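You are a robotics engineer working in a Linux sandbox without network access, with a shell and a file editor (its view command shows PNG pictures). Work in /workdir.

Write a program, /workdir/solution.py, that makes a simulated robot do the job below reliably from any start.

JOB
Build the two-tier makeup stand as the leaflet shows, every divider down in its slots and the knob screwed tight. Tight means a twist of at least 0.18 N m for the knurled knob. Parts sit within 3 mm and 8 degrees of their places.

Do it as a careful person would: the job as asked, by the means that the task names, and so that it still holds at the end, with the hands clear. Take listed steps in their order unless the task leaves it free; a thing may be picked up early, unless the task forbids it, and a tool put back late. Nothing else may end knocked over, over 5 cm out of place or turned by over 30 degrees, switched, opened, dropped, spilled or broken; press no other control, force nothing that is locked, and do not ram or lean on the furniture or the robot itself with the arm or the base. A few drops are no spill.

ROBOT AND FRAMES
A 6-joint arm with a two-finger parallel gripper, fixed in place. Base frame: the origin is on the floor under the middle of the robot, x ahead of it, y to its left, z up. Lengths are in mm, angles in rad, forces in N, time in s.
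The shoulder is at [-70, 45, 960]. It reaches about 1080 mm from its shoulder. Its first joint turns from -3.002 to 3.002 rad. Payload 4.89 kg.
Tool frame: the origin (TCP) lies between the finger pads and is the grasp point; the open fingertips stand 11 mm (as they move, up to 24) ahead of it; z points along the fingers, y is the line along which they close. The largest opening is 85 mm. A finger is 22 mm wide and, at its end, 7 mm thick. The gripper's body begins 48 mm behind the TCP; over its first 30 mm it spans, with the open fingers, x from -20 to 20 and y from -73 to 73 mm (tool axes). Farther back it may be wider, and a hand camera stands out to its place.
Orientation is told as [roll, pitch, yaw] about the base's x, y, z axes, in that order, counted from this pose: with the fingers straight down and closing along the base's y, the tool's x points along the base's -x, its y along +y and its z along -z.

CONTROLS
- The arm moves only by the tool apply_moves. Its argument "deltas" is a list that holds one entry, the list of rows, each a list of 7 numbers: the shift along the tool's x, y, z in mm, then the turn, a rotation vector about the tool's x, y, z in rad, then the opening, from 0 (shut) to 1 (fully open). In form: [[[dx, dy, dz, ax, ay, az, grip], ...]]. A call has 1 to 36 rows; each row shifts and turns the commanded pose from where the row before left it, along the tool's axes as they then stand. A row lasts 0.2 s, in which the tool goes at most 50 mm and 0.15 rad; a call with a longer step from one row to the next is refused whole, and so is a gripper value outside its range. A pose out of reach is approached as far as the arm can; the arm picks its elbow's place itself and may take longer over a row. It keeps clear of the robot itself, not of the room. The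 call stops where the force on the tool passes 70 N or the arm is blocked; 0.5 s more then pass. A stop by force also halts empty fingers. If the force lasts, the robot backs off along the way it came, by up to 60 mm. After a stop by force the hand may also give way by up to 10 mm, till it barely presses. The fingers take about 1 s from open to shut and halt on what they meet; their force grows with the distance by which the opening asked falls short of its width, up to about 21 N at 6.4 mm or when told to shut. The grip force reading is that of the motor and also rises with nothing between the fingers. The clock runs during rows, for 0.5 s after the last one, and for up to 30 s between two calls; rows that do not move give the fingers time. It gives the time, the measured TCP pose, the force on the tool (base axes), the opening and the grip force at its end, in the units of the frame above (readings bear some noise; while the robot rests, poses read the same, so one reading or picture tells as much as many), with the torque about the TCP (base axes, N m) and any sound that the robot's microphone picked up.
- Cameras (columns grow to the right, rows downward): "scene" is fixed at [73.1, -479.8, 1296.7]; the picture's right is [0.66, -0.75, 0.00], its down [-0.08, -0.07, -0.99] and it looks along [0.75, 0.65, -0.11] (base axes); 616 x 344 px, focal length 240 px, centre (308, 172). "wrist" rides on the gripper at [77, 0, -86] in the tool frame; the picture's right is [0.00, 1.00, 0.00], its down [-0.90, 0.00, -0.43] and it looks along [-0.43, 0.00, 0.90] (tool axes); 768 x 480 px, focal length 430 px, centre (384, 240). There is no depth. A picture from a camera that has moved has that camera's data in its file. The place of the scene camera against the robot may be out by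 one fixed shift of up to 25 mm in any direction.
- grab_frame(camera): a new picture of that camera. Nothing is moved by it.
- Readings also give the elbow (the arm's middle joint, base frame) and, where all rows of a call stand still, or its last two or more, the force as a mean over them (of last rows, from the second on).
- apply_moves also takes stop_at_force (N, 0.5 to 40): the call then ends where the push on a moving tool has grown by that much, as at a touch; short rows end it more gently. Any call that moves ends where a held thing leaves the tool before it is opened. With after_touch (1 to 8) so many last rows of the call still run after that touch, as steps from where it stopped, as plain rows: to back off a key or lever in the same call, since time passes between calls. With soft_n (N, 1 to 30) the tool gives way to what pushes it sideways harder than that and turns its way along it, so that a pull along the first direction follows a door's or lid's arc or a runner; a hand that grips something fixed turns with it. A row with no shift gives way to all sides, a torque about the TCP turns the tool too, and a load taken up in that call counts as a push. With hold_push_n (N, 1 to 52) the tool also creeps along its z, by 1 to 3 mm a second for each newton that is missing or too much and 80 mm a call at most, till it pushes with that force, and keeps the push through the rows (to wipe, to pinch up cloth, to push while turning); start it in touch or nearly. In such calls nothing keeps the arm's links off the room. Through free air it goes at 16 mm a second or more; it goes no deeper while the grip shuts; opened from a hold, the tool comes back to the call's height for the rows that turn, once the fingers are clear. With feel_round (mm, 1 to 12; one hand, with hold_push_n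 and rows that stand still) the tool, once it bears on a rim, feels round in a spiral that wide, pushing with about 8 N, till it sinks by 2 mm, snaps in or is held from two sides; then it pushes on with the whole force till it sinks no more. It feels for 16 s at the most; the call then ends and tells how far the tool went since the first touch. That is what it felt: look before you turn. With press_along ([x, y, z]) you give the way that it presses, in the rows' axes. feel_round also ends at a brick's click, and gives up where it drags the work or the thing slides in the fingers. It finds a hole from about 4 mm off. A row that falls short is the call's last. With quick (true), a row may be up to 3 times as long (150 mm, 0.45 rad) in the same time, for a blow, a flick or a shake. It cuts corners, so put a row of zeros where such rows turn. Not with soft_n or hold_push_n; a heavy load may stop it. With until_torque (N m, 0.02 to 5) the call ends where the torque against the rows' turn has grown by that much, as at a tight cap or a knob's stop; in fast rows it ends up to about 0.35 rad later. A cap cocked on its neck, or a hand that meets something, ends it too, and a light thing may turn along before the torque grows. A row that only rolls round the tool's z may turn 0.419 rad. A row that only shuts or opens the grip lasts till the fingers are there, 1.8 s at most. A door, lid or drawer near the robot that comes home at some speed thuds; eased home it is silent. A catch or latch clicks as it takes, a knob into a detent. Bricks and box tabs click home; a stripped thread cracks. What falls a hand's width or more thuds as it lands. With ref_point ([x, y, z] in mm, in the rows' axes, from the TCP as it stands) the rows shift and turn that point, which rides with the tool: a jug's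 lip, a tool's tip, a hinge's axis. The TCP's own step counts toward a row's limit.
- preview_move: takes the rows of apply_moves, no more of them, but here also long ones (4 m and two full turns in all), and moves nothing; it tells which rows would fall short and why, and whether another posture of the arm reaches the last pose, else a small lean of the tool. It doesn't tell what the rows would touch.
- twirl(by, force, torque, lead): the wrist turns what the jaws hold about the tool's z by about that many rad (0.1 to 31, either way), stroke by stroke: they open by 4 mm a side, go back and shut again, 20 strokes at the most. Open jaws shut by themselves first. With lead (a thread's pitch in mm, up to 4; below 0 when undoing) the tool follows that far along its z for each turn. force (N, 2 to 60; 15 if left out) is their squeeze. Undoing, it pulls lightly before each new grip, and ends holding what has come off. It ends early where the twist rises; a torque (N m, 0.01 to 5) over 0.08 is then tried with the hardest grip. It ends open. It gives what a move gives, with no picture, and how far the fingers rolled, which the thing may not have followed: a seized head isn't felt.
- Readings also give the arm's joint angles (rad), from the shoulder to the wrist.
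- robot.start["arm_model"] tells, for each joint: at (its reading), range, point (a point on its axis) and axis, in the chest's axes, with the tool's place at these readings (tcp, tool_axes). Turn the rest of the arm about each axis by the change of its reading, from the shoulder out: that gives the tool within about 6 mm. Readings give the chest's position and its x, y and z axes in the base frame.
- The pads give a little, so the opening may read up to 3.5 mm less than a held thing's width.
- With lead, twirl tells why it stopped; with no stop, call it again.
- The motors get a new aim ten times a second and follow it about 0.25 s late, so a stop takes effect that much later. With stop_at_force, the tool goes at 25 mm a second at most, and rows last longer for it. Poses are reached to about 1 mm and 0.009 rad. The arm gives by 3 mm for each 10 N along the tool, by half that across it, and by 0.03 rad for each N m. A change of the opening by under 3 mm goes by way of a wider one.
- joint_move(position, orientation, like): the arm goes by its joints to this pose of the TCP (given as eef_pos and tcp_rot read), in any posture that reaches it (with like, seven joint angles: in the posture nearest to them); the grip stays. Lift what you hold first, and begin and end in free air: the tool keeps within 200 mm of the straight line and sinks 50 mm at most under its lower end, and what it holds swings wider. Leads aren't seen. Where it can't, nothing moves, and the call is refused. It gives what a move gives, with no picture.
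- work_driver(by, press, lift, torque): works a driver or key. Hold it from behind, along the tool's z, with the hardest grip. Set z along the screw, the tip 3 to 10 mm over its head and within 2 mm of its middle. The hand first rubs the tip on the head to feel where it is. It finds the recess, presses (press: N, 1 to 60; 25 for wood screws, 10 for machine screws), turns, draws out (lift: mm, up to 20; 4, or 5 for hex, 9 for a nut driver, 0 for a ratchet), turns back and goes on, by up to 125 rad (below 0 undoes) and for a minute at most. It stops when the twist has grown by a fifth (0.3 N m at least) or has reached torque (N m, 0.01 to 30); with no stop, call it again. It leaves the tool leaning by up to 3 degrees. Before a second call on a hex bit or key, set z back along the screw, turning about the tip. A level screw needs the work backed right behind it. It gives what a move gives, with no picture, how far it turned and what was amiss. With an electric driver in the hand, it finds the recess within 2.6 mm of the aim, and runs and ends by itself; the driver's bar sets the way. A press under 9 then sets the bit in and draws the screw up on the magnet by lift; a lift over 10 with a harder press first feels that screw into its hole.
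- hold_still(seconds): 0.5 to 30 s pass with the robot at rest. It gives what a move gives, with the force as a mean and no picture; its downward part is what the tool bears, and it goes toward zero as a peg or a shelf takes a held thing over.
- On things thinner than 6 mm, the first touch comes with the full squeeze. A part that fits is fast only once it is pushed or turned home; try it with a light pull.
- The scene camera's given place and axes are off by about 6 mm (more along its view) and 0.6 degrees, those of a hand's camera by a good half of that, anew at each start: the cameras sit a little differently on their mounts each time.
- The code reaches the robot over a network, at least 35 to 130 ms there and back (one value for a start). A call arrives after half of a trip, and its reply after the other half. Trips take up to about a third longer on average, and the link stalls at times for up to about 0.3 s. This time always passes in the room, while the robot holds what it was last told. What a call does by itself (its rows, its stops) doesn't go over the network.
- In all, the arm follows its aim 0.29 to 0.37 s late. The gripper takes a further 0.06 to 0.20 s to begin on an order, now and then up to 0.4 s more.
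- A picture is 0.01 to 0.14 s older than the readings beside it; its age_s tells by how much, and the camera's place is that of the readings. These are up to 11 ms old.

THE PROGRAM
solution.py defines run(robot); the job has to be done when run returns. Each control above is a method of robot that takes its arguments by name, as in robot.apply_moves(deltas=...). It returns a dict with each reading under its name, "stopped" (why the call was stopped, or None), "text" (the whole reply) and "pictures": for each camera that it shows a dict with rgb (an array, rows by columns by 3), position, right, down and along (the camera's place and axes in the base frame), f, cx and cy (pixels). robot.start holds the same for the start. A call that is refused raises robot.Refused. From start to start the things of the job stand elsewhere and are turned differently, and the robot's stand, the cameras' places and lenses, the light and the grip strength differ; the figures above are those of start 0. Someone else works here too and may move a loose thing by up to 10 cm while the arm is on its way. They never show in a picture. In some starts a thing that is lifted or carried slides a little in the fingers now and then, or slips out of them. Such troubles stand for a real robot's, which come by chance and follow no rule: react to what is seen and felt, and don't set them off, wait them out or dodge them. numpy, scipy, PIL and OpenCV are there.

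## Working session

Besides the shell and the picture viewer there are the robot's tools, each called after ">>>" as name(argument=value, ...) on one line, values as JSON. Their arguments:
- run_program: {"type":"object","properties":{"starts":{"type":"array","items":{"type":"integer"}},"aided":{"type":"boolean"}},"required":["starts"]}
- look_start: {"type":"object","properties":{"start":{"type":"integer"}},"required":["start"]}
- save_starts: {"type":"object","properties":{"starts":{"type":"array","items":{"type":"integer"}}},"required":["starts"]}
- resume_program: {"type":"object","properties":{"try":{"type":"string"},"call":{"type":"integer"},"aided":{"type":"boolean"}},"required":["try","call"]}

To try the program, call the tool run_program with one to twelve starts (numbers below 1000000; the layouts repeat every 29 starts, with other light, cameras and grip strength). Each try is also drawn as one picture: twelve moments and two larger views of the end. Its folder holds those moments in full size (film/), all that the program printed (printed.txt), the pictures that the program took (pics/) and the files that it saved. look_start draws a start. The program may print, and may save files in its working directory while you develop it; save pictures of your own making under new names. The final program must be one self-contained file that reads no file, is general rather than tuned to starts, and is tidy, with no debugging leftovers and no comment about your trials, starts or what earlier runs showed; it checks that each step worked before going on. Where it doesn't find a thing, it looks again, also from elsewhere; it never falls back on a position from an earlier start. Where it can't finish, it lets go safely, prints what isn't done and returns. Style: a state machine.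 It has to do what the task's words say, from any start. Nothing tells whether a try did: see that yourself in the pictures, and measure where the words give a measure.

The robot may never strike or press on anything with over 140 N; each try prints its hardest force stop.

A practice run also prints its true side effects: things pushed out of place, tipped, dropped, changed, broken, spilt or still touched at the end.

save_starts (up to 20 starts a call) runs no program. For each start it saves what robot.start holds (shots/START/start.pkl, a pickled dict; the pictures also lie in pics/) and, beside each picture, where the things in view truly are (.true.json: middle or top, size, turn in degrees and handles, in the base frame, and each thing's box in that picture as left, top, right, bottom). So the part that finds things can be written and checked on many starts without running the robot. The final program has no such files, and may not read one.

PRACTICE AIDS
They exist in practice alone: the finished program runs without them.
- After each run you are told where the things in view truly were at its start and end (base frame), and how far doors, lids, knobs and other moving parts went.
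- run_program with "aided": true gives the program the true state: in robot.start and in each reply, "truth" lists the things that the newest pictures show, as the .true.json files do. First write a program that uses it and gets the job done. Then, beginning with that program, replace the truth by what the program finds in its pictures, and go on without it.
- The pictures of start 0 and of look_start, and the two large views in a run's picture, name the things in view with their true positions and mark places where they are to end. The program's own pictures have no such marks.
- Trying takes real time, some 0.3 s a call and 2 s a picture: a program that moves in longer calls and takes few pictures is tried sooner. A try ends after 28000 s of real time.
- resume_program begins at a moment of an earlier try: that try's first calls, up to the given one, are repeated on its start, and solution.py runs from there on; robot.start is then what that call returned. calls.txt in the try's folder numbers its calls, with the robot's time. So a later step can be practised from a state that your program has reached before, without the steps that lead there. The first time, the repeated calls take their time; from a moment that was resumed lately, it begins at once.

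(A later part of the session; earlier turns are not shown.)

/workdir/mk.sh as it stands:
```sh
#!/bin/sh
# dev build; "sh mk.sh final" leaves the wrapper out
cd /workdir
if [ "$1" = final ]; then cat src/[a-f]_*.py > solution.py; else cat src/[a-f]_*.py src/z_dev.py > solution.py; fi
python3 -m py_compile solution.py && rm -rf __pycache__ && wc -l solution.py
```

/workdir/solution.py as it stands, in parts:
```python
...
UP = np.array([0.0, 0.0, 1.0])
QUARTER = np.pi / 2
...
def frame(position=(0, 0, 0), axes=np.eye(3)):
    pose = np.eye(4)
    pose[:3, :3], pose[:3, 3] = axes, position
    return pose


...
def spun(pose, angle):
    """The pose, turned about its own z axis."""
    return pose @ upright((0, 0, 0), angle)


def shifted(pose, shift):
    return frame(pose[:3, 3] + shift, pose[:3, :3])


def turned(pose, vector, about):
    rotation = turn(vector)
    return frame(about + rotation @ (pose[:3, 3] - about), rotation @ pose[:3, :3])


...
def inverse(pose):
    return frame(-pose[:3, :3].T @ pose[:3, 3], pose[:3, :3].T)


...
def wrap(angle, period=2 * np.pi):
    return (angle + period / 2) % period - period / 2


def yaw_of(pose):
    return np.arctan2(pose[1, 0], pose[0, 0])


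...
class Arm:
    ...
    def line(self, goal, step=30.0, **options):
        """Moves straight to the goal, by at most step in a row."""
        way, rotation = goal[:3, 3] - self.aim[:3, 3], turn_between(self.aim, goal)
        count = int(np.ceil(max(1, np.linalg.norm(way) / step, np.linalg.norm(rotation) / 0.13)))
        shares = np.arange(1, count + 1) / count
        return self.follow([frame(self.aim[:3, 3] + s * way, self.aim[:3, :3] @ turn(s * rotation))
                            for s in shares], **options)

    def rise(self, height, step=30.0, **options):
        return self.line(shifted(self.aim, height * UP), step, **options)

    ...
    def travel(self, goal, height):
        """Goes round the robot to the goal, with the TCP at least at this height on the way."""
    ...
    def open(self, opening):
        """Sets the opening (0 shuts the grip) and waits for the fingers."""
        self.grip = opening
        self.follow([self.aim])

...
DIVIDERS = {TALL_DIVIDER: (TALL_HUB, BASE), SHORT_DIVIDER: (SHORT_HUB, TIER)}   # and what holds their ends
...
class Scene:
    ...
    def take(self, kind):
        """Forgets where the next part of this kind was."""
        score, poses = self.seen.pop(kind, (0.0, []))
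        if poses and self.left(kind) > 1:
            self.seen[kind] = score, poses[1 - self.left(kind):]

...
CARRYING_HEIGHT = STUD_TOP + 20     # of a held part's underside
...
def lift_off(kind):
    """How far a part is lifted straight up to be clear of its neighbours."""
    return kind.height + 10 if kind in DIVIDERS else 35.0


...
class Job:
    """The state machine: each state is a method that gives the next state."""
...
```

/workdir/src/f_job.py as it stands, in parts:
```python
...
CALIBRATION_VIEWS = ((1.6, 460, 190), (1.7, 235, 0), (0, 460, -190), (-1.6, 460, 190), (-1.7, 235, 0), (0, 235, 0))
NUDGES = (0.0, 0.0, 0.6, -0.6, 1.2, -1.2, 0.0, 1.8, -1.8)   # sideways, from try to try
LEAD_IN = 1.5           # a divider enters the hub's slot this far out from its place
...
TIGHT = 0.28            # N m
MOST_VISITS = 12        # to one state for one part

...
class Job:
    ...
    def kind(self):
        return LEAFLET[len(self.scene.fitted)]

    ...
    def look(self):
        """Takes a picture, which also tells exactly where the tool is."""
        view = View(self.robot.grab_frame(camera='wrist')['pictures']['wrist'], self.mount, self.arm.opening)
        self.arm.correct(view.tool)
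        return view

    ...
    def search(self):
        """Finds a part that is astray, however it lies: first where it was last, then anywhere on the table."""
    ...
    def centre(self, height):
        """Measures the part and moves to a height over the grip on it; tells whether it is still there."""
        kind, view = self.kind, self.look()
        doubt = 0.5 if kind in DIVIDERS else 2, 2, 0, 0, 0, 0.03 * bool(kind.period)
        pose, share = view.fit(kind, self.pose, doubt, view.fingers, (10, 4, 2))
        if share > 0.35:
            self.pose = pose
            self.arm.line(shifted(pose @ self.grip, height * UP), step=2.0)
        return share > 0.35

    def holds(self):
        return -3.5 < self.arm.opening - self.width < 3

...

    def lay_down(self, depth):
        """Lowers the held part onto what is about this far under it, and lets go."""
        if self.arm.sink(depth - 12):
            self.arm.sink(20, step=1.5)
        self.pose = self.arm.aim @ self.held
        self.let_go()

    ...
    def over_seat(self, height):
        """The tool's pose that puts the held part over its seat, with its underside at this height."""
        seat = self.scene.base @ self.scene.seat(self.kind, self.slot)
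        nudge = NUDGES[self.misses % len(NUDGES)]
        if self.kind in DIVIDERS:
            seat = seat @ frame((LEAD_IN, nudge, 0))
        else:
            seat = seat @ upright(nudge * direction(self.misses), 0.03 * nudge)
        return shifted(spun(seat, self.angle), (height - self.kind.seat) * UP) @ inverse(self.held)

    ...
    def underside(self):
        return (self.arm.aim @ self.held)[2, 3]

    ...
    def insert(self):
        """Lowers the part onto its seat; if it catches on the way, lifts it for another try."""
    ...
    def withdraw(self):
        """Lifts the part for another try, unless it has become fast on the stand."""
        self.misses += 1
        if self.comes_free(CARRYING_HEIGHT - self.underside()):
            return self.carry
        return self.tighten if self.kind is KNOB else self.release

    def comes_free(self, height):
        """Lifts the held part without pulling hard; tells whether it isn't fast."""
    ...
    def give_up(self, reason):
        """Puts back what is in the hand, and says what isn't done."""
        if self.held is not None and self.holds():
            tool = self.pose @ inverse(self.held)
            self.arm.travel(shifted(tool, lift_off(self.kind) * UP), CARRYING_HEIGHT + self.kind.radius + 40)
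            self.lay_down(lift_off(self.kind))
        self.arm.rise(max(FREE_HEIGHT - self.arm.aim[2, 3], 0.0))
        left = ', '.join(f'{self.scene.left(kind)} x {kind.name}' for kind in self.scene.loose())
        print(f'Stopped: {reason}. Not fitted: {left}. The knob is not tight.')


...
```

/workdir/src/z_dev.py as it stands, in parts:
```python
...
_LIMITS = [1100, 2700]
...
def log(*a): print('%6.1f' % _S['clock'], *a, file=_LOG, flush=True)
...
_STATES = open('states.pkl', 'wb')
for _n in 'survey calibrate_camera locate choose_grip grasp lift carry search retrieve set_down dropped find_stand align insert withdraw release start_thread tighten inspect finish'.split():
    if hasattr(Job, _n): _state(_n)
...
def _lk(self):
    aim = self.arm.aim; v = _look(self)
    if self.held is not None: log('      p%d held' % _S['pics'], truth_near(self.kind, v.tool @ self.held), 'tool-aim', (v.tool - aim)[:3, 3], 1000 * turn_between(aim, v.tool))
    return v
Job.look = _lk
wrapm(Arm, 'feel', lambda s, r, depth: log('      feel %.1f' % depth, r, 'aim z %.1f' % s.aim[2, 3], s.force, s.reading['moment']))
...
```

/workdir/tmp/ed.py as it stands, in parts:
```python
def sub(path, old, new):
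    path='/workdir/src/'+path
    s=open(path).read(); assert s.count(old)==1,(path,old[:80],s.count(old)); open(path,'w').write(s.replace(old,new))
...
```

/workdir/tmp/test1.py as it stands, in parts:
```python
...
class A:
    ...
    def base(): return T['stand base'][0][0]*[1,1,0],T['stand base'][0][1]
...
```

```bash
cd /workdir && cat tmp/ed.py && cat > tmp/e50.py <<'EOF'
import sys; sys.path.insert(0, 'tmp')
from ed import sub, cut
f = 'src/f_job.py'
sub(f, '''        kind, view = self.kind, self.look()
        across = view.tool[:3, 1] * [1, 1, 0]
        pose = shifted(self.pose, across * (across @ (view.tool - self.pose)[:3, 3]))
        if kind in DIVIDERS:
            pose = spun(pose, wrap(np.arctan2(across[1], across[0]) + QUARTER - yaw_of(pose), np.pi))
        else:
            fitted''', '''        kind, view = self.kind, self.look()
        across = view.tool[:3, 1] * [1, 1, kind in DIVIDERS]    # a divider lies flat on the pads, however they lean
        pose = shifted(self.pose, across * (across @ (view.tool - self.pose)[:3, 3]))
        if kind in DIVIDERS:
            pose = turned(pose, np.cross(pose[:3, 1], across) * np.sign(pose[:3, 1] @ across), pose[:3, 3])
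        else:
            fitted''')
sub(f, "NUDGES = (0.0, 0.0, 0.6, -0.6, 1.2, -1.2, 0.0, 1.8, -1.8)   # sideways, from try to try",
       "NUDGES = (0.0, 0.0, 0.6, -0.6, 1.2, -1.2, 0.0, 1.8, -1.8)   # sideways, from try to try with one grip")
sub(f, "MOST_VISITS = 12        # to one state for one part", "MOST_VISITS = 18        # to one state for one part")
sub(f, "nudge = NUDGES[self.misses % len(NUDGES)]", "nudge = NUDGES[self.misses]")
sub(f, '''        if self.comes_free(CARRYING_HEIGHT - self.underside()):
            return self.carry
''', '''        if self.comes_free(CARRYING_HEIGHT - self.underside()):
            return self.carry if self.misses < len(NUDGES) else self.put_back
''')
sub(f, '''    def lay_down(self, depth):''', '''    def put_back(self):
        """Sets the held part down where it was taken from."""
        if not self.holds():
            return self.dropped
        above = shifted(self.pose @ inverse(self.held), lift_off(self.kind) * UP)
        self.arm.travel(above, CARRYING_HEIGHT + self.kind.radius + 40)
        self.lay_down(lift_off(self.kind))
        return self.search

    def lay_down(self, depth):''')
sub(f, '''        if self.held is not None and self.holds():
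            tool = self.pose @ inverse(self.held)
            self.arm.travel(shifted(tool, lift_off(self.kind) * UP), CARRYING_HEIGHT + self.kind.radius + 40)
            self.lay_down(lift_off(self.kind))
''', '''        if self.held is not None:
            self.put_back()
''')
sub('src/z_dev.py', "search retrieve set_down dropped", "search retrieve set_down put_back dropped")
EOF
python3 tmp/e50.py && sh mk.sh && python3 -c "import ast;ast.parse(open('solution.py').read())" && grep -n "misses" src/f_job.py
```

```text
def sub(path, old, new):
    path='/workdir/src/'+path
    s=open(path).read(); assert s.count(old)==1,(path,old[:80],s.count(old)); open(path,'w').write(s.replace(old,new))
def cut(path, start, end, new=''):
    path='/workdir/src/'+path
    s=open(path).read(); assert s.count(start)==1,(path,start,s.count(start)); i=s.index(start); j=s.index(end,i+1) if end else len(s)
    open(path,'w').write(s[:i]+new+s[j:])Traceback (most recent call last):
  File "/workdir/tmp/e50.py", line 4, in <module>
    sub(f, '''        kind, view = self.kind, self.look()
    ~~~^^^^^^^^^^^^^^^^^^^^^^^^^^^^^^^^^^^^^^^^^^^^^^^^^^
            across = view.tool[:3, 1] * [1, 1, 0]
            ^^^^^^^^^^^^^^^^^^^^^^^^^^^^^^^^^^^^^
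    ...<9 lines>...
            else:
            ^^^^^
                fitted''')
                ^^^^^^^^^^
  File "/workdir/tmp/ed.py", line 3, in sub
    s=open(path).read(); assert s.count(old)==1,(path,old[:80],s.count(old)); open(path,'w').write(s.replace(old,new))
      ~~~~^^^^^^
FileNotFoundError: [Errno 2] No such file or directory: '/workdir/src/src/f_job.py'
```

```bash
cd /workdir && sed -i "s#f = 'src/f_job.py'#f = 'f_job.py'#; s#sub('src/z_dev.py'#sub('z_dev.py'#" tmp/e50.py && python3 tmp/e50.py && sh mk.sh && python3 -c "import ast;ast.parse(open('solution.py').read())" && grep -n "misses" src/f_job.py
```

```text
1815 solution.py
40:        self.misses = 0             # how often it has failed to go in
245:        self.misses = 0
341:        nudge = NUDGES[self.misses]
345:            seat = seat @ upright(nudge * direction(self.misses), 0.03 * nudge)
418:            slide = min(slide, 7 + 4 * self.misses)     # but it may also stand on the tray's ribs
425:        self.misses += 1
427:            return self.carry if self.misses < len(NUDGES) else self.put_back
```

>>> run_program(starts=[84,86,87,88,89,90,91,92,93,94,95,96], aided=true)

```text
start 84: the program ran to its end; ended at 860 s after 428 calls; force stops 0; side effects: none; picture: runs/026_start84/film.png
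truly, at the start (base frame, mm): stand base middle [430.0, 566.0, 811.0], turned -44.0 degrees; tall hub middle [253.0, 516.0, 771.0], turned 58.0 degrees; short hub middle [351.0, 436.0, 755.0], turned 40.0 degrees; upper tier middle [682.0, 356.0, 749.0], turned -64.0 degrees; tall divider middle [233.0, 769.0, 776.0], turned 81.0 degrees; tall divider middle [269.0, 763.0, 776.0], turned 81.0 degrees; tall divider middle [304.0, 757.0, 776.0], turned 81.0 degrees; tall divider middle [340.0, 751.0, 776.0], turned 81.0 degrees; short divider middle [724.0, 587.0, 766.0], turned 34.0 degrees; short divider middle [744.0, 557.0, 766.0], turned 34.0 degrees; short divider middle [764.0, 527.0, 766.0], turned 34.0 degrees; short divider middle [784.0, 497.0, 766.0], turned 34.0 degrees; top disc middle [506.0, 715.0, 744.0], turned 113.0 degrees; knurled knob middle [195.0, 605.0, 752.0], turned 159.0 degrees
truly, at the end (base frame, mm): stand base middle [430.0, 567.0, 811.0], turned -44.0 degrees; short hub middle [430.0, 567.0, 849.0], turned -43.0 degrees; upper tier middle [430.0, 566.0, 827.0], turned -44.0 degrees; tall divider middle [468.0, 530.0, 786.0], turned -45.0 degrees; tall divider middle [392.0, 603.0, 786.0], turned 136.0 degrees; tall divider middle [393.0, 529.0, 786.0], turned 46.0 degrees; short divider middle [402.0, 537.0, 842.0], turned 46.0 degrees; short divider middle [400.0, 595.0, 842.0], turned 136.0 degrees; short divider middle [459.0, 597.0, 842.0], turned 46.0 degrees; short divider middle [460.0, 538.0, 842.0], turned -44.0 degrees; top disc middle [430.0, 566.0, 868.0], turned 136.0 degrees; knurled knob middle [430.0, 567.0, 885.0], turned -120.0 degrees; divider holder middle [286.0, 760.0, 749.0], turned -9.0 degrees; leaflet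 middle [609.0, 843.0, 873.0], turned -50.0 degrees; divider holder middle [754.0, 542.0, 749.0], turned -56.0 degrees
The stand is built and its knob is tight.

start 86: the program ran to its end; ended at 859 s after 417 calls; force stops 0; side effects: none; picture: runs/026_start86/film.png
truly, at the start (base frame, mm): stand base middle [450.0, 621.0, 811.0], turned 58.0 degrees; tall hub middle [277.0, 691.0, 771.0], turned -130.0 degrees; short hub middle [176.0, 651.0, 755.0], turned -170.0 degrees; upper tier middle [578.0, 390.0, 749.0], turned 47.0 degrees; tall divider middle [107.0, 835.0, 776.0], turned 50.0 degrees; tall divider middle [135.0, 812.0, 776.0], turned 50.0 degrees; tall divider middle [162.0, 789.0, 776.0], turned 50.0 degrees; tall divider middle [190.0, 766.0, 776.0], turned 50.0 degrees; short divider middle [654.0, 498.0, 766.0], turned 70.0 degrees; short divider middle [688.0, 486.0, 766.0], turned 70.0 degrees; short divider middle [721.0, 474.0, 766.0], turned 70.0 degrees; short divider middle [755.0, 461.0, 766.0], turned 70.0 degrees; top disc middle [208.0, 901.0, 744.0], turned 11.0 degrees; knurled knob middle [277.0, 559.0, 752.0], turned -6.0 degrees; divider holder middle [705.0, 480.0, 749.0], turned -20.0 degrees
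truly, at the end (base frame, mm): stand base middle [450.0, 621.0, 811.0], turned 58.0 degrees; short hub middle [450.0, 621.0, 849.0], turned 148.0 degrees; upper tier middle [450.0, 621.0, 827.0], turned 58.0 degrees; tall divider middle [423.0, 577.0, 786.0], turned 59.0 degrees; tall divider middle [406.0, 648.0, 786.0], turned -31.0 degrees; tall divider middle [494.0, 594.0, 786.0], turned -32.0 degrees; short divider middle [485.0, 599.0, 842.0], turned -32.0 degrees; short divider middle [471.0, 657.0, 842.0], turned 59.0 degrees; short divider middle [415.0, 642.0, 842.0], turned -31.0 degrees; short divider middle [429.0, 587.0, 842.0], turned 58.0 degrees; top disc middle [450.0, 622.0, 868.0], turned 2.0 degrees; knurled knob middle [450.0, 621.0, 885.0], turned 112.0 degrees; leaflet middle [646.0, 858.0, 873.0], turned -43.0 degrees; divider holder middle [705.0, 480.0, 749.0], turned -20.0 degrees; divider holder middle [149.0, 801.0, 749.0], turned -40.0 degrees
The stand is built and its knob is tight.

start 87: the program ran to its end; ended at 891 s after 447 calls; force stops 0; side effects: none; picture: runs/026_start87/film.png
truly, at the start (base frame, mm): stand base middle [505.0, 565.0, 811.0], turned -43.0 degrees; tall hub middle [667.0, 600.0, 771.0], turned -124.0 degrees; short hub middle [589.0, 362.0, 755.0], turned 60.0 degrees; upper tier middle [705.0, 288.0, 749.0], turned 123.0 degrees; tall divider middle [332.0, 862.0, 776.0], turned 72.0 degrees; short divider middle [724.0, 495.0, 766.0], turned 66.0 degrees; short divider middle [757.0, 480.0, 766.0], turned 66.0 degrees; short divider middle [790.0, 465.0, 766.0], turned 66.0 degrees; top disc middle [337.0, 628.0, 744.0], turned -67.0 degrees; knurled knob middle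 [468.0, 740.0, 752.0], turned 74.0 degrees
truly, at the end (base frame, mm): stand base middle [505.0, 565.0, 811.0], turned -43.0 degrees; tall hub middle [505.0, 566.0, 787.0], turned -133.0 degrees; short hub middle [505.0, 565.0, 849.0], turned 46.0 degrees; upper tier middle [505.0, 565.0, 827.0], turned 136.0 degrees; tall divider middle [543.0, 529.0, 786.0], turned -44.0 degrees; tall divider middle [467.0, 601.0, 786.0], turned -43.0 degrees; tall divider middle [470.0, 528.0, 786.0], turned -133.0 degrees; short divider middle [535.0, 536.0, 842.0], turned -45.0 degrees; short divider middle [535.0, 595.0, 842.0], turned 45.0 degrees; short divider middle [476.0, 594.0, 842.0], turned -44.0 degrees; short divider middle [476.0, 535.0, 842.0], turned 46.0 degrees; top disc middle [505.0, 566.0, 868.0], turned -88.0 degrees; knurled knob middle [505.0, 565.0, 885.0], turned 177.0 degrees; divider holder middle [773.0, 473.0, 749.0], turned -24.0 degrees; leaflet middle [708.0, 832.0, 873.0], turned -49.0 degrees; divider holder middle [383.0, 846.0, 749.0], turned -18.0 degrees
The stand is built and its knob is tight.

start 88: the program ran to its end; ended at 924 s after 460 calls; force stops 0; side effects: none; picture: runs/026_start88/film.png
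truly, at the start (base frame, mm): stand base middle [550.0, 591.0, 811.0], turned 23.0 degrees; tall hub middle [284.0, 552.0, 771.0], turned 136.0 degrees; short hub middle [371.0, 468.0, 755.0], turned 83.0 degrees; upper tier middle [645.0, 307.0, 749.0], turned -33.0 degrees; tall divider middle [283.0, 753.0, 776.0], turned 25.0 degrees; tall divider middle [298.0, 720.0, 776.0], turned 25.0 degrees; tall divider middle [313.0, 687.0, 776.0], turned 25.0 degrees; tall divider middle [328.0, 655.0, 776.0], turned 25.0 degrees; short divider middle [707.0, 448.0, 766.0], turned 68.0 degrees; short divider middle [741.0, 435.0, 766.0], turned 68.0 degrees; short divider middle [774.0, 422.0, 766.0], turned 68.0 degrees; short divider middle [808.0, 409.0, 766.0], turned 68.0 degrees; top disc middle [236.0, 610.0, 744.0], turned -54.0 degrees; knurled knob middle [479.0, 813.0, 752.0], turned -62.0 degrees; divider holder middle [305.0, 704.0, 749.0], turned -65.0 degrees
truly, at the end (base frame, mm): stand base middle [550.0, 591.0, 811.0], turned 23.0 degrees; short hub middle [550.0, 591.0, 849.0], turned 111.0 degrees; upper tier middle [550.0, 591.0, 827.0], turned -69.0 degrees; tall divider middle [571.0, 542.0, 786.0], turned 112.0 degrees; tall divider middle [503.0, 572.0, 786.0], turned 23.0 degrees; tall divider middle [530.0, 639.0, 786.0], turned 113.0 degrees; short divider middle [589.0, 606.0, 842.0], turned 21.0 degrees; short divider middle [536.0, 630.0, 842.0], turned 111.0 degrees; short divider middle [512.0, 577.0, 842.0], turned 21.0 degrees; short divider middle [565.0, 553.0, 842.0], turned 111.0 degrees; top disc middle [551.0, 591.0, 868.0], turned -78.0 degrees; knurled knob middle [550.0, 591.0, 885.0], turned 26.0 degrees; leaflet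 middle [747.0, 809.0, 873.0], turned -48.0 degrees; divider holder middle [305.0, 703.0, 749.0], turned -65.0 degrees; divider holder middle [757.0, 429.0, 749.0], turned -22.0 degrees
The stand is built and its knob is tight.

start 89: the program ran to its end; ended at 862 s after 439 calls; force stops 0; side effects: none; picture: runs/026_start89/film.png
truly, at the start (base frame, mm): stand base middle [309.0, 590.0, 811.0], turned -64.0 degrees; tall hub middle [435.0, 706.0, 771.0], turned 80.0 degrees; short hub middle [427.0, 413.0, 755.0], turned -140.0 degrees; upper tier middle [570.0, 337.0, 749.0], turned 89.0 degrees; tall divider middle [193.0, 918.0, 776.0], turned 53.0 degrees; tall divider middle [221.0, 896.0, 776.0], turned 53.0 degrees; tall divider middle [250.0, 874.0, 776.0], turned 53.0 degrees; tall divider middle [279.0, 853.0, 776.0], turned 53.0 degrees; short divider middle [632.0, 578.0, 766.0], turned 39.0 degrees; short divider middle [655.0, 550.0, 766.0], turned 39.0 degrees; short divider middle [678.0, 522.0, 766.0], turned 39.0 degrees; short divider middle [701.0, 494.0, 766.0], turned 39.0 degrees; top disc middle [78.0, 852.0, 744.0], turned 143.0 degrees; knurled knob middle [58.0, 639.0, 752.0], turned 119.0 degrees
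truly, at the end (base frame, mm): stand base middle [309.0, 590.0, 811.0], turned -64.0 degrees; short hub middle [309.0, 590.0, 849.0], turned -65.0 degrees; upper tier middle [309.0, 590.0, 827.0], turned 115.0 degrees; tall divider middle [331.0, 544.0, 786.0], turned -65.0 degrees; tall divider middle [262.0, 567.0, 786.0], turned -154.0 degrees; tall divider middle [287.0, 637.0, 786.0], turned 116.0 degrees; tall divider middle [355.0, 613.0, 786.0], turned 26.0 degrees; short divider middle [326.0, 553.0, 842.0], turned 115.0 degrees; short divider middle [272.0, 573.0, 842.0], turned 25.0 degrees; short divider middle [291.0, 628.0, 842.0], turned 115.0 degrees; short divider middle [346.0, 608.0, 842.0], turned 25.0 degrees; top disc middle [308.0, 590.0, 868.0], turned 100.0 degrees; knurled knob middle [309.0, 590.0, 885.0], turned -157.0 degrees; divider holder middle [235.0, 885.0, 749.0], turned -37.0 degrees; leaflet middle [585.0, 862.0, 873.0], turned -46.0 degrees; divider holder middle [666.0, 536.0, 749.0], turned -51.0 degrees
The stand is built and its knob is tight.

start 90: the program ran to its end; ended at 940 s after 482 calls; force stops 0; side effects: none; picture: runs/026_start90/film.png
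truly, at the start (base frame, mm): stand base middle [496.0, 658.0, 811.0], turned 44.0 degrees; tall hub middle [520.0, 474.0, 771.0], turned -51.0 degrees; short hub middle [255.0, 464.0, 755.0], turned 153.0 degrees; upper tier middle [684.0, 367.0, 749.0], turned 46.0 degrees; tall divider middle [160.0, 741.0, 776.0], turned 75.0 degrees; tall divider middle [195.0, 732.0, 776.0], turned 75.0 degrees; tall divider middle [230.0, 722.0, 776.0], turned 75.0 degrees; tall divider middle [264.0, 712.0, 776.0], turned 75.0 degrees; short divider middle [705.0, 564.0, 766.0], turned 32.0 degrees; short divider middle [724.0, 534.0, 766.0], turned 32.0 degrees; short divider middle [743.0, 503.0, 766.0], turned 32.0 degrees; short divider middle [762.0, 473.0, 766.0], turned 32.0 degrees; top disc middle [392.0, 517.0, 744.0], turned -137.0 degrees; knurled knob middle [449.0, 837.0, 752.0], turned -95.0 degrees
truly, at the end (base frame, mm): stand base middle [496.0, 658.0, 811.0], turned 44.0 degrees; short hub middle [496.0, 658.0, 849.0], turned -136.0 degrees; upper tier middle [496.0, 658.0, 827.0], turned 44.0 degrees; tall divider middle [532.0, 621.0, 786.0], turned -46.0 degrees; tall divider middle [459.0, 622.0, 786.0], turned 44.0 degrees; tall divider middle [460.0, 695.0, 786.0], turned 134.0 degrees; short divider middle [525.0, 628.0, 842.0], turned -46.0 degrees; short divider middle [466.0, 628.0, 842.0], turned 44.0 degrees; short divider middle [468.0, 687.0, 842.0], turned 135.0 degrees; short divider middle [527.0, 686.0, 842.0], turned 44.0 degrees; top disc middle [496.0, 658.0, 868.0], turned -138.0 degrees; knurled knob middle [496.0, 658.0, 885.0], turned -1.0 degrees; leaflet middle [709.0, 772.0, 873.0], turned -45.0 degrees; divider holder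 middle [733.0, 520.0, 749.0], turned -58.0 degrees; divider holder middle [212.0, 727.0, 749.0], turned -15.0 degrees
The stand is built and its knob is tight.

start 91: the program ran to its end; ended at 897 s after 470 calls; force stops 0; side effects: none; picture: runs/026_start91/film.png
truly, at the start (base frame, mm): stand base middle [545.0, 634.0, 811.0], turned -71.0 degrees; tall hub middle [291.0, 766.0, 771.0], turned 173.0 degrees; short hub middle [297.0, 682.0, 755.0], turned 46.0 degrees; upper tier middle [659.0, 368.0, 749.0], turned 171.0 degrees; tall divider middle [344.0, 855.0, 776.0], turned 55.0 degrees; tall divider middle [374.0, 834.0, 776.0], turned 55.0 degrees; tall divider middle [403.0, 813.0, 776.0], turned 55.0 degrees; tall divider middle [433.0, 793.0, 776.0], turned 55.0 degrees; short divider middle [791.0, 495.0, 766.0], turned 28.0 degrees; short divider middle [808.0, 463.0, 766.0], turned 28.0 degrees; short divider middle [825.0, 431.0, 766.0], turned 28.0 degrees; short divider middle [842.0, 400.0, 766.0], turned 28.0 degrees; top disc middle [131.0, 816.0, 744.0], turned 20.0 degrees; knurled knob middle [349.0, 719.0, 752.0], turned 116.0 degrees
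truly, at the end (base frame, mm): stand base middle [545.0, 634.0, 811.0], turned -71.0 degrees; short hub middle [545.0, 634.0, 849.0], turned 18.0 degrees; upper tier middle [545.0, 634.0, 827.0], turned -161.0 degrees; tall divider middle [561.0, 586.0, 786.0], turned 108.0 degrees; tall divider middle [496.0, 618.0, 786.0], turned 19.0 degrees; tall divider middle [528.0, 685.0, 786.0], turned 109.0 degrees; short divider middle [559.0, 594.0, 842.0], turned 108.0 degrees; short divider middle [506.0, 621.0, 842.0], turned 19.0 degrees; short divider middle [532.0, 673.0, 842.0], turned 109.0 degrees; short divider middle [584.0, 647.0, 842.0], turned 19.0 degrees; top disc middle [545.0, 634.0, 868.0], turned -7.0 degrees; knurled knob middle [545.0, 634.0, 885.0], turned -165.0 degrees; divider holder middle [389.0, 823.0, 749.0], turned -35.0 degrees; leaflet middle [773.0, 825.0, 873.0], turned -30.0 degrees; divider holder middle [817.0, 447.0, 749.0], turned -62.0 degrees
The stand is built and its knob is tight.

start 92: the program ran to its end; ended at 936 s after 462 calls; force stops 0; side effects: none; picture: runs/026_start92/film.png
truly, at the start (base frame, mm): stand base middle [590.0, 565.0, 811.0], turned -46.0 degrees; tall hub middle [548.0, 822.0, 771.0], turned 13.0 degrees; short hub middle [575.0, 373.0, 755.0], turned 165.0 degrees; upper tier middle [768.0, 270.0, 749.0], turned -47.0 degrees; tall divider middle [378.0, 808.0, 776.0], turned 52.0 degrees; tall divider middle [406.0, 786.0, 776.0], turned 52.0 degrees; tall divider middle [435.0, 764.0, 776.0], turned 52.0 degrees; tall divider middle [463.0, 742.0, 776.0], turned 52.0 degrees; short divider middle [729.0, 501.0, 766.0], turned 55.0 degrees; short divider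 middle [759.0, 481.0, 766.0], turned 55.0 degrees; short divider middle [788.0, 460.0, 766.0], turned 55.0 degrees; short divider middle [818.0, 439.0, 766.0], turned 55.0 degrees; top disc middle [209.0, 733.0, 744.0], turned -148.0 degrees; knurled knob middle [475.0, 486.0, 752.0], turned 118.0 degrees; divider holder middle [421.0, 775.0, 749.0], turned -38.0 degrees
truly, at the end (base frame, mm): stand base middle [590.0, 565.0, 811.0], turned -46.0 degrees; short hub middle [591.0, 565.0, 849.0], turned 132.0 degrees; upper tier middle [591.0, 566.0, 827.0], turned -47.0 degrees; tall divider middle [628.0, 527.0, 786.0], turned -47.0 degrees; tall divider middle [552.0, 529.0, 786.0], turned 43.0 degrees; tall divider middle [554.0, 604.0, 786.0], turned -46.0 degrees; short divider middle [620.0, 594.0, 842.0], turned 43.0 degrees; short divider middle [563.0, 596.0, 842.0], turned -46.0 degrees; short divider middle [561.0, 538.0, 842.0], turned 43.0 degrees; short divider middle [618.0, 535.0, 842.0], turned -47.0 degrees; top disc middle [590.0, 566.0, 868.0], turned -172.0 degrees; knurled knob middle [590.0, 565.0, 885.0], turned -137.0 degrees; leaflet middle [833.0, 653.0, 873.0], turned -50.0 degrees; divider holder middle [773.0, 470.0, 749.0], turned -35.0 degrees; divider holder middle [420.0, 776.0, 749.0], turned -38.0 degrees
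The stand is built and its knob is tight.

start 93: the program ran to its end; ended at 876 s after 445 calls; force stops 0; side effects: none; picture: runs/026_start93/film.png
truly, at the start (base frame, mm): stand base middle [564.0, 616.0, 811.0], turned 42.0 degrees; tall hub middle [217.0, 653.0, 771.0], turned 90.0 degrees; short hub middle [728.0, 498.0, 755.0], turned -178.0 degrees; upper tier middle [692.0, 285.0, 749.0], turned -69.0 degrees; tall divider middle [395.0, 862.0, 776.0], turned 55.0 degrees; tall divider middle [425.0, 841.0, 776.0], turned 55.0 degrees; tall divider middle [454.0, 821.0, 776.0], turned 55.0 degrees; tall divider middle [483.0, 800.0, 776.0], turned 55.0 degrees; short divider middle [757.0, 578.0, 766.0], turned 54.0 degrees; short divider middle [786.0, 557.0, 766.0], turned 54.0 degrees; short divider middle [815.0, 535.0, 766.0], turned 54.0 degrees; short divider middle [845.0, 514.0, 766.0], turned 54.0 degrees; top disc middle [157.0, 897.0, 744.0], turned -177.0 degrees; knurled knob middle [251.0, 833.0, 752.0], turned -35.0 degrees
truly, at the end (base frame, mm): stand base middle [564.0, 616.0, 811.0], turned 42.0 degrees; tall hub middle [564.0, 616.0, 787.0], turned 42.0 degrees; short hub middle [564.0, 616.0, 849.0], turned 133.0 degrees; upper tier middle [564.0, 616.0, 827.0], turned -47.0 degrees; tall divider middle [599.0, 577.0, 786.0], turned 132.0 degrees; tall divider middle [525.0, 581.0, 786.0], turned 42.0 degrees; tall divider middle [530.0, 655.0, 786.0], turned 132.0 degrees; short divider middle [594.0, 644.0, 842.0], turned 43.0 degrees; short divider middle [536.0, 646.0, 842.0], turned -47.0 degrees; short divider middle [534.0, 589.0, 842.0], turned -138.0 degrees; short divider middle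 [592.0, 586.0, 842.0], turned 133.0 degrees; top disc middle [564.0, 615.0, 868.0], turned 152.0 degrees; knurled knob middle [564.0, 616.0, 885.0], turned 41.0 degrees; leaflet middle [660.0, 874.0, 873.0], turned -42.0 degrees; divider holder middle [802.0, 546.0, 749.0], turned -36.0 degrees; divider holder middle [439.0, 831.0, 749.0], turned -36.0 degrees
The stand is built and its knob is tight.

start 94: the program ran to its end; ended at 921 s after 434 calls; force stops 0; side effects: none; picture: runs/026_start94/film.png
truly, at the start (base frame, mm): stand base middle [446.0, 585.0, 811.0], turned -43.0 degrees; tall hub middle [252.0, 717.0, 771.0], turned -85.0 degrees; short hub middle [537.0, 434.0, 755.0], turned 140.0 degrees; upper tier middle [636.0, 309.0, 749.0], turned 26.0 degrees; tall divider middle [254.0, 866.0, 776.0], turned 38.0 degrees; tall divider middle [276.0, 838.0, 776.0], turned 38.0 degrees; tall divider middle [298.0, 809.0, 776.0], turned 38.0 degrees; tall divider middle [320.0, 781.0, 776.0], turned 38.0 degrees; short divider middle [713.0, 544.0, 766.0], turned 32.0 degrees; short divider middle [732.0, 513.0, 766.0], turned 32.0 degrees; short divider middle [751.0, 483.0, 766.0], turned 32.0 degrees; short divider middle [770.0, 452.0, 766.0], turned 32.0 degrees; top disc middle [372.0, 906.0, 744.0], turned -150.0 degrees; knurled knob middle [281.0, 556.0, 752.0], turned 145.0 degrees
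truly, at the end (base frame, mm): stand base middle [446.0, 585.0, 811.0], turned -43.0 degrees; short hub middle [446.0, 585.0, 849.0], turned 137.0 degrees; upper tier middle [446.0, 584.0, 827.0], turned 48.0 degrees; tall divider middle [410.0, 546.0, 786.0], turned 48.0 degrees; tall divider middle [408.0, 620.0, 786.0], turned 137.0 degrees; tall divider middle [484.0, 550.0, 786.0], turned -43.0 degrees; short divider middle [418.0, 554.0, 842.0], turned 48.0 degrees; short divider middle [415.0, 612.0, 842.0], turned 138.0 degrees; short divider middle [474.0, 615.0, 842.0], turned 47.0 degrees; short divider middle [477.0, 557.0, 842.0], turned -43.0 degrees; top disc middle [445.0, 584.0, 868.0], turned -35.0 degrees; knurled knob middle [446.0, 585.0, 885.0], turned -112.0 degrees; leaflet middle [661.0, 817.0, 873.0], turned -46.0 degrees; divider holder middle [287.0, 823.0, 749.0], turned -52.0 degrees; divider holder middle [742.0, 498.0, 749.0], turned -58.0 degrees
The stand is built and its knob is tight.

start 95: the program ran to its end; ended at 873 s after 441 calls; force stops 0; side effects: none; picture: runs/026_start95/film.png
truly, at the start (base frame, mm): stand base middle [438.0, 627.0, 811.0], turned -77.0 degrees; tall hub middle [479.0, 415.0, 771.0], turned 18.0 degrees; short hub middle [305.0, 501.0, 755.0], turned 110.0 degrees; upper tier middle [706.0, 280.0, 749.0], turned 113.0 degrees; tall divider middle [290.0, 908.0, 776.0], turned 26.0 degrees; tall divider middle [305.0, 875.0, 776.0], turned 26.0 degrees; tall divider middle [321.0, 843.0, 776.0], turned 26.0 degrees; tall divider middle [336.0, 810.0, 776.0], turned 26.0 degrees; short divider middle [593.0, 521.0, 766.0], turned 79.0 degrees; short divider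 middle [628.0, 514.0, 766.0], turned 79.0 degrees; short divider middle [663.0, 507.0, 766.0], turned 79.0 degrees; short divider middle [699.0, 500.0, 766.0], turned 79.0 degrees; top disc middle [183.0, 639.0, 744.0], turned -110.0 degrees; knurled knob middle [251.0, 577.0, 752.0], turned -132.0 degrees; divider holder middle [646.0, 510.0, 749.0], turned -11.0 degrees
truly, at the end (base frame, mm): stand base middle [436.0, 628.0, 811.0], turned -76.0 degrees; short hub middle [436.0, 628.0, 849.0], turned 104.0 degrees; upper tier middle [436.0, 627.0, 827.0], turned 104.0 degrees; tall divider middle [449.0, 577.0, 786.0], turned -77.0 degrees; tall divider middle [386.0, 615.0, 786.0], turned -166.0 degrees; tall divider middle [424.0, 678.0, 786.0], turned 104.0 degrees; tall divider middle [487.0, 640.0, 786.0], turned 14.0 degrees; short divider middle [476.0, 637.0, 842.0], turned 14.0 degrees; short divider middle [426.0, 668.0, 842.0], turned 105.0 degrees; short divider middle [397.0, 617.0, 842.0], turned 15.0 degrees; short divider middle [447.0, 587.0, 842.0], turned 104.0 degrees; top disc middle [436.0, 627.0, 868.0], turned -109.0 degrees; knurled knob middle [436.0, 628.0, 885.0], turned -50.0 degrees; divider holder middle [646.0, 510.0, 749.0], turned -11.0 degrees; leaflet middle [709.0, 757.0, 873.0], turned -54.0 degrees; divider holder middle [313.0, 859.0, 749.0], turned -65.0 degrees
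The stand is built and its knob is tight.

start 96: the program ran to its end; ended at 962 s after 463 calls; force stops 0; side effects: none; picture: runs/026_start96/film.png
truly, at the start (base frame, mm): stand base middle [648.0, 616.0, 811.0], turned 78.0 degrees; tall hub middle [470.0, 540.0, 771.0], turned -76.0 degrees; short hub middle [747.0, 337.0, 755.0], turned -49.0 degrees; upper tier middle [821.0, 197.0, 749.0], turned 88.0 degrees; tall divider middle [381.0, 822.0, 776.0], turned 31.0 degrees; tall divider middle [399.0, 791.0, 776.0], turned 31.0 degrees; tall divider middle [418.0, 760.0, 776.0], turned 31.0 degrees; tall divider middle [437.0, 729.0, 776.0], turned 31.0 degrees; short divider middle [790.0, 449.0, 766.0], turned 59.0 degrees; short divider middle [821.0, 431.0, 766.0], turned 59.0 degrees; short divider middle [852.0, 413.0, 766.0], turned 59.0 degrees; short divider middle [883.0, 394.0, 766.0], turned 59.0 degrees; top disc middle [270.0, 732.0, 744.0], turned -74.0 degrees; knurled knob middle [492.0, 899.0, 752.0], turned 134.0 degrees
truly, at the end (base frame, mm): stand base middle [648.0, 616.0, 811.0], turned 78.0 degrees; short hub middle [648.0, 616.0, 849.0], turned -12.0 degrees; upper tier middle [648.0, 616.0, 827.0], turned 168.0 degrees; tall divider middle [638.0, 565.0, 786.0], turned 79.0 degrees; tall divider middle [658.0, 668.0, 786.0], turned -101.0 degrees; tall divider middle [597.0, 627.0, 786.0], turned -11.0 degrees; tall divider middle [700.0, 606.0, 786.0], turned -12.0 degrees; short divider middle [689.0, 608.0, 842.0], turned -12.0 degrees; short divider middle [657.0, 656.0, 842.0], turned -102.0 degrees; short divider middle [608.0, 624.0, 842.0], turned -11.0 degrees; short divider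 middle [640.0, 576.0, 842.0], turned -102.0 degrees; top disc middle [648.0, 616.0, 868.0], turned -107.0 degrees; knurled knob middle [648.0, 616.0, 885.0], turned -162.0 degrees; leaflet middle [888.0, 781.0, 873.0], turned -55.0 degrees; divider holder middle [836.0, 422.0, 749.0], turned -31.0 degrees; divider holder middle [409.0, 775.0, 749.0], turned -59.0 degrees
The stand is built and its knob is tight.
```

```bash
cd /workdir && python3 tmp/sm.py 026 150; grep -n -A14 "DROPPED" runs/026_start84/log.txt | cut -c1-170 | head -40
```

```text
026_start84 DONE 860.1 END real 1317 cpu 34 pics 113
026_start86 DONE 859.2 END real 1392 cpu 32 pics 110
026_start87 DONE 890.6 END real 1408 cpu 35 pics 121
026_start88 RETRIEVE(knob #404 p112) SET_DOWN(knob #413 p115) SEARCH(knob #422 p116) DONE 923.8 END real 1419 cpu 37 pics 126
026_start89 DONE 861.5 END real 1401 cpu 35 pics 118
026_start90 RETRIEVE(knob #422 p115) SET_DOWN(knob #435 p120) SEARCH(knob #444 p121) DONE 939.6 END real 1458 cpu 38 pics 131
026_start91 DROPPED(tall divider #130 p39 z815.7) SEARCH(tall divider #130 p39) DONE 896.5 END real 1404 cpu 36 pics 128
026_start92 DONE 936.4 END real 1444 cpu 50 pics 130
026_start93 DONE 876.0 END real 1394 cpu 33 pics 119
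026_start94 LOCATE(tall hub #27 p13) DONE 920.5 END real 1404 cpu 36 pics 117
026_start95 LOCATE(tall hub #25 p12) DONE 872.8 END real 1344 cpu 35 pics 120
026_start96 RETRIEVE(knob #404 p111) SET_DOWN(knob #413 p114) SEARCH(knob #422 p115) DONE 961.6 END real 1437 cpu 41 pics 126
```

```bash
cd /workdir && grep -A34 "DROPPED" runs/026_start91/log.txt | cut -c1-170 | head -40; echo; cat runs/026_*/log.txt | grep "held err" | python3 -c "
import sys,re,numpy as np
v=np.array([[float(x) for x in re.search(r'err\((\S+) (\S+) (\S+) y(\S+)',l).groups()] for l in sys.stdin])
print(len(v), np.percentile(np.hypot(v[:,0],v[:,1]),[50,90,99,100]), np.percentile(np.abs(v[:,3]),[50,90,99,100]))"; cat runs/026_*/log.txt | grep -c WITHDRAW; cat src/zz_test.py; cat mkchaos.sh; cat src/zz_chaos.py
```

```text
 214.3 #130 p39 DROPPED tall divider w0.0 under 815.7 F [ 0.8 -0.2  0. ]
 214.3 #130 p39 SEARCH tall divider w0.0  F [ 0.8 -0.2  0. ]
 216.6       p40 fit base [544.4 634.5 740.0 y18.7] share 0.86 d [-0.49 -0.41  0.  ] -0.1 err(-0.6 0.5 0.0 y-0.3 t0)
 229.9    p43 silhouette [374.59 846.1 ] mid[371.9 835.5 773.8] up[0.10 0.02 -1.00] low 740.2 err(-0.1 1.5 -2.2 y-0.1 t3)
 229.9       p43 edges 3 tall divider mid[371.2 834.9 776.0] up[-0.00 -0.00 1.00] low 746.0 err(-0.8 0.9 -0.0 y0.5 t3) STRAY
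 229.9 #138 p43 CHOOSE_GRIP tall divider w85.1  F [-0.1 -0.5  0.2]
 229.9    grip lean -0.00 slot 2
 229.9 #138 p43 GRASP tall divider w85.1  F [-0.1 -0.5  0.2]
 237.2       p44 fit tall divider [370.7 835.3 746.0 y55.2] share 0.52 d [-0.57  0.42 -0.  ] -0.2 err(-1.3 1.3 -0.0 y0.2 t3)
 240.9       p45 fit tall divider [371.1 835.3 746.0 y55.1] share 0.52 d [ 0.38 -0.03  0.  ] -0.1 err(-0.9 1.3 -0.0 y0.1 t3)
 243.7    held [0.02 0.   0.16] [ 0.  0. -0.]
 243.7 #146 p46 LIFT tall divider w3.9 under 745.9 F [-0.14  0.08  0.21]
 246.3 #147 p46 CARRY tall divider w3.9 under 815.9 F [0.2 0.3 0.3]
 249.8 #148 p46 ALIGN tall divider w3.9 under 902.0 F [-0.4  0.6  0.3]
 249.8       p47 held err(-0.6 -0.3 -0.1 y-0.1 t0) tool-aim [-1.78  1.   -0.1 ] [ 0.42  1.36 -1.24]
 249.8       p47 fit base [544.4 634.5 740.0 y18.7] share 0.91 d [ 0.04 -0.01  0.  ] 0.1 err(-0.6 0.5 0.0 y-0.3 t0)
 254.5       p48 held err(-0.8 -0.2 -0.3 y-0.1 t0) tool-aim [ 1.99 -2.72  0.75] [ 0.39  2.   -0.06]
 255.6       p49 held err(-0.4 0.5 -0.4 y-0.1 t0) tool-aim [ 1.21  0.83 -0.17] [-0.39 -0.43  0.38]
 256.7       p50 held err(-0.2 0.4 -0.7 y-0.1 t0) tool-aim [ 0.15  0.28 -0.4 ] [-0.4  -0.34 -0.02]
 256.7 #156 p50 INSERT tall divider w3.9 under 828.5 F [-0.2 -0.2 -0.5]
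 266.4       feel 7.5 True aim z 877.0 [ 0.04 -0.31  0.05] [-0.03, -0.01, 0.01]
 274.5    #165 stop [495.4, 617.7, 819.4] [0.2, -0.5, -0.6] stopped in row 18: the force on the tool changed by as much 
 276.0       feel 4.5 False aim z 817.9 [-0.05 -0.5   2.43] [0.0, 0.01, -0.02]
 276.0 #166 p50 RELEASE tall divider w3.9 under 754.4 F [-0.05 -0.5   2.43]
 279.6 #169 p50 INSPECT tall divider w16.1  F [ 0.8  0.3 -0.7]
 284.3       p51 fit base [544.4 634.5 740.0 y18.8] share 0.98 d [-0.07 -0.04  0.  ] 0.1 err(-0.6 0.5 0.0 y-0.2 t0)
 284.3       p51 edges 1 tall divider mid[494.6 618.5 785.2] up[0.00 -0.00 1.00] low 755.1 err(-1.4 0.5 -0.8 y0.0 t0) share 0.95 dz 0.9
 284.3 #171 p51 LOCATE tall divider w84.6  F [-0.9 -0.3  0. ]
 287.8       p52 see tall divider [('0.61', '[344.3 853.2 746.0 y55.8]', 'err(0.3 -1.8 -0.0 y0.8 t5)')]
 287.8       p52 see top disc [('0.90', '[128.7 816.2 740.0 y0.0]', 'err(-2.3 0.2 0.5 y0.0 t0)')]
 287.8       p52 fit tall divider [344.4 852.7 746.0 y55.0] share 0.49 d [ 0.13 -0.52  0.  ] -0.8 err(0.4 -2.3 -0.0 y-0.0 t5)
 287.8       p52 fit tall divider [340.4 857.0 746.6 y55.3] share 0.48 d [-2.95  3.07  0.5 ] -0.5 err(-0.7 -0.0 0.4 y0.3 t5)
 287.8       p52 fit tall divider [344.9 853.1 746.0 y54.7] share 0.12 d [-0.44  0.58 -0.08] -1.1 err(-2.1 0.2 -0.2 y-0.3 t5)
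 287.8 #173 p52 CHOOSE_GRIP tall divider w84.6  F [-0.3  0.8  0.6]
 287.8    grip lean -0.00 slot 3

495 [0.63245553 1.1045361  1.67825518 1.80277564] [0.2 0.4 0.5 0.8]
0

# ---- drop test (practice only): drops each kind once and lets the program stand it up again
_TESTS = TESTS_HERE
_T = dict(i=0, dropped=False)
_LIMITS[:] = 600, 1300
Job.kind = property(lambda s: _TESTS[min(_T['i'], len(_TESTS) - 1)])
Scene.loose = lambda s: [k for k in dict.fromkeys(LEAFLET) if k not in _TESTS[:_T['i']]]
_carry, _choose = Job.carry, Job.choose_grip
def carry(self):
    if _T['dropped']: return _carry(self)
    _T['dropped'] = True
    rng = np.random.default_rng(int(abs(self.robot.start['eef_pos'][0]) * 10 + abs(self.robot.start['ft_force'][0]) * 1000) + _T['i'])
    arm = self.arm; here = arm.aim; base = self.scene.base[:3, 3]
    way = (base - here[:3, 3]) * [1, 1, 0]; d = np.linalg.norm(way)
    go = rng.uniform(*SHARE_HERE) * d
    p = shifted(here, max(go - 40, 0) * unit(way) + (CARRYING_HEIGHT - self.underside()) * UP)
    arm.travel(p, p[2, 3])
    arm.grip = min(self.width + 6, 85)
    arm.line(turned(shifted(p, 60 * unit(way)), rng.uniform(-0.25, 0.25) * UP, p[:3, 3]))
    log('TEST drop', self.kind.name, 'at %.0f from the base' % (d - go))
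    return self.dropped
def _next(self, verdict):
    log('TEST', verdict, self.kind.name)
    _T['i'] += 1; _T['dropped'] = False; self.visits.clear(); self.astray, self.pose = False, None
    return self.locate if _T['i'] < len(_TESTS) else None
def choose_grip(self):
    return _next(self, 'OK') if _T['dropped'] else _choose(self)
Job.carry, Job.choose_grip = carry, choose_grip
def _run(self):
    state = self.survey
    while state:
        try:
            self.visits[state] += 1
            if self.visits[state] > 6: raise Stuck('visits')
            state = state()
        except Stuck as reason:
            self.arm.rise(max(FREE_HEIGHT - self.arm.aim[2, 3], 0.0)); self.held = None
            state = _next(self, 'FAILED (%s)' % reason)
Job.run = _run
#!/bin/sh
# sh mkchaos.sh 0.3 "(0.0, 1.0)" seed
cd /workdir
cat src/[a-f]_*.py src/z_dev.py > solution.py; sed "s/CHANCE_HERE/$1/; s/SHARE_HERE/$2/; s/SEED_HERE/$3/" src/zz_chaos.py >> solution.py
python3 -m py_compile solution.py && rm -rf __pycache__ && wc -l solution.py

# ---- chaos test (practice only): the whole job, letting parts go at random points of the lift or the carry
_LIMITS[:] = 2000, 4200
_C = dict(done=set(), rng=None)
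_carry = Job.carry
def carry(self):
    if _C['rng'] is None:
        _C['rng'] = np.random.default_rng(int(abs(self.robot.start['eef_pos'][0]) * 10 + abs(self.robot.start['ft_force'][0]) * 1000 + abs(self.scene.base[0, 3])) + SEED_HERE)
    rng, n = _C['rng'], len(self.scene.fitted)
    if n in _C['done']: return _carry(self)
    _C['done'].add(n)
    if rng.uniform() > CHANCE_HERE: return _carry(self)
    arm = self.arm
    if self.kind in DIVIDERS and rng.uniform() < 0.4:
        shift = np.r_[rng.uniform(-6, 6, 2), rng.uniform(-20, 30)]
        arm.line(shifted(arm.aim, shift))
        arm.open(self.width + 6)
        log('TEST drop', self.kind.name, 'at the lift', shift)
        return self.dropped
    placing = self.planner.placing(self.kind, self.held, self.slot, self.scene.obstacles())
    if placing is None: return _carry(self)
    self.angle, self.drop = placing
    goal, share = self.over_seat(CARRYING_HEIGHT), rng.uniform(*SHARE_HERE)
    follow, path = arm.follow, []
    arm.follow = lambda p, **k: path.extend(p)
    arm.travel(goal, goal[2, 3]); del arm.follow
    k = min(int(share * len(path)), len(path) - 1)
    if k > 2: arm.follow(path[:k - 2])
    arm.grip = min(self.width + 6, 85)
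    arm.follow(path[max(k - 2, 0):k + 1])
    log('TEST drop', self.kind.name, 'share %.2f at %.0f from the base' % (share, gap((arm.aim @ self.held)[:3, 3], self.scene.base[:3, 3])))
    return self.dropped
Job.carry = carry
```

```bash
cd /workdir && cat > src/zz_hold.py <<'EOF'

# ---- hold test (practice only): dividers let go just over their rack; one hold spoilt on purpose
_LIMITS[:] = 1200, 2000
_H = dict(done=set(), spoilt=set(), rng=None)
_lift, _mh, _loc = Job.lift, Job.measure_hold, Job.locate
def lift(self):
    if _H['rng'] is None:
        _H['rng'] = np.random.default_rng(int(abs(self.robot.start['eef_pos'][0]) * 10 + abs(self.scene.base[0, 3])))
    rng, n, arm = _H['rng'], len(self.scene.fitted), self.arm
    if n in _H['done'] or n not in (1, 3, 4): return _lift(self)
    _H['done'].add(n)
    arm.rise(rng.uniform(3, 9), step=3.0)
    arm.line(arm.aim @ turned(np.eye(4), [rng.choice([-1, 1]) * rng.uniform(0.05, 0.1), 0, 0], 55 * UP))
    self.scene.take(self.kind)
    arm.open(self.width + 18); arm.rise(60, step=8.0)
    log('TEST drop', self.kind.name)
    return self.dropped
def measure_hold(self):
    _mh(self)
    n = len(self.scene.fitted)
    if n == 2 and n not in _H['spoilt']:
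        _H['spoilt'].add(n)
        self.pose, self.held = self.pose @ frame((0, 7, 0)), self.held @ frame((0, 7, 0))
        log('TEST spoilt')
def locate(self):
    return None if len(self.scene.fitted) == 5 else _loc(self)
Job.lift, Job.measure_hold, Job.locate = lift, measure_hold, locate
EOF
cat src/[a-f]_*.py src/z_dev.py src/zz_hold.py > solution.py && python3 -m py_compile solution.py && rm -rf __pycache__; cat mk.sh
```

```text
#!/bin/sh
# dev build; "sh mk.sh final" leaves the wrapper out
cd /workdir
if [ "$1" = final ]; then cat src/[a-f]_*.py > solution.py; else cat src/[a-f]_*.py src/z_dev.py > solution.py; fi
python3 -m py_compile solution.py && rm -rf __pycache__ && wc -l solution.py
```

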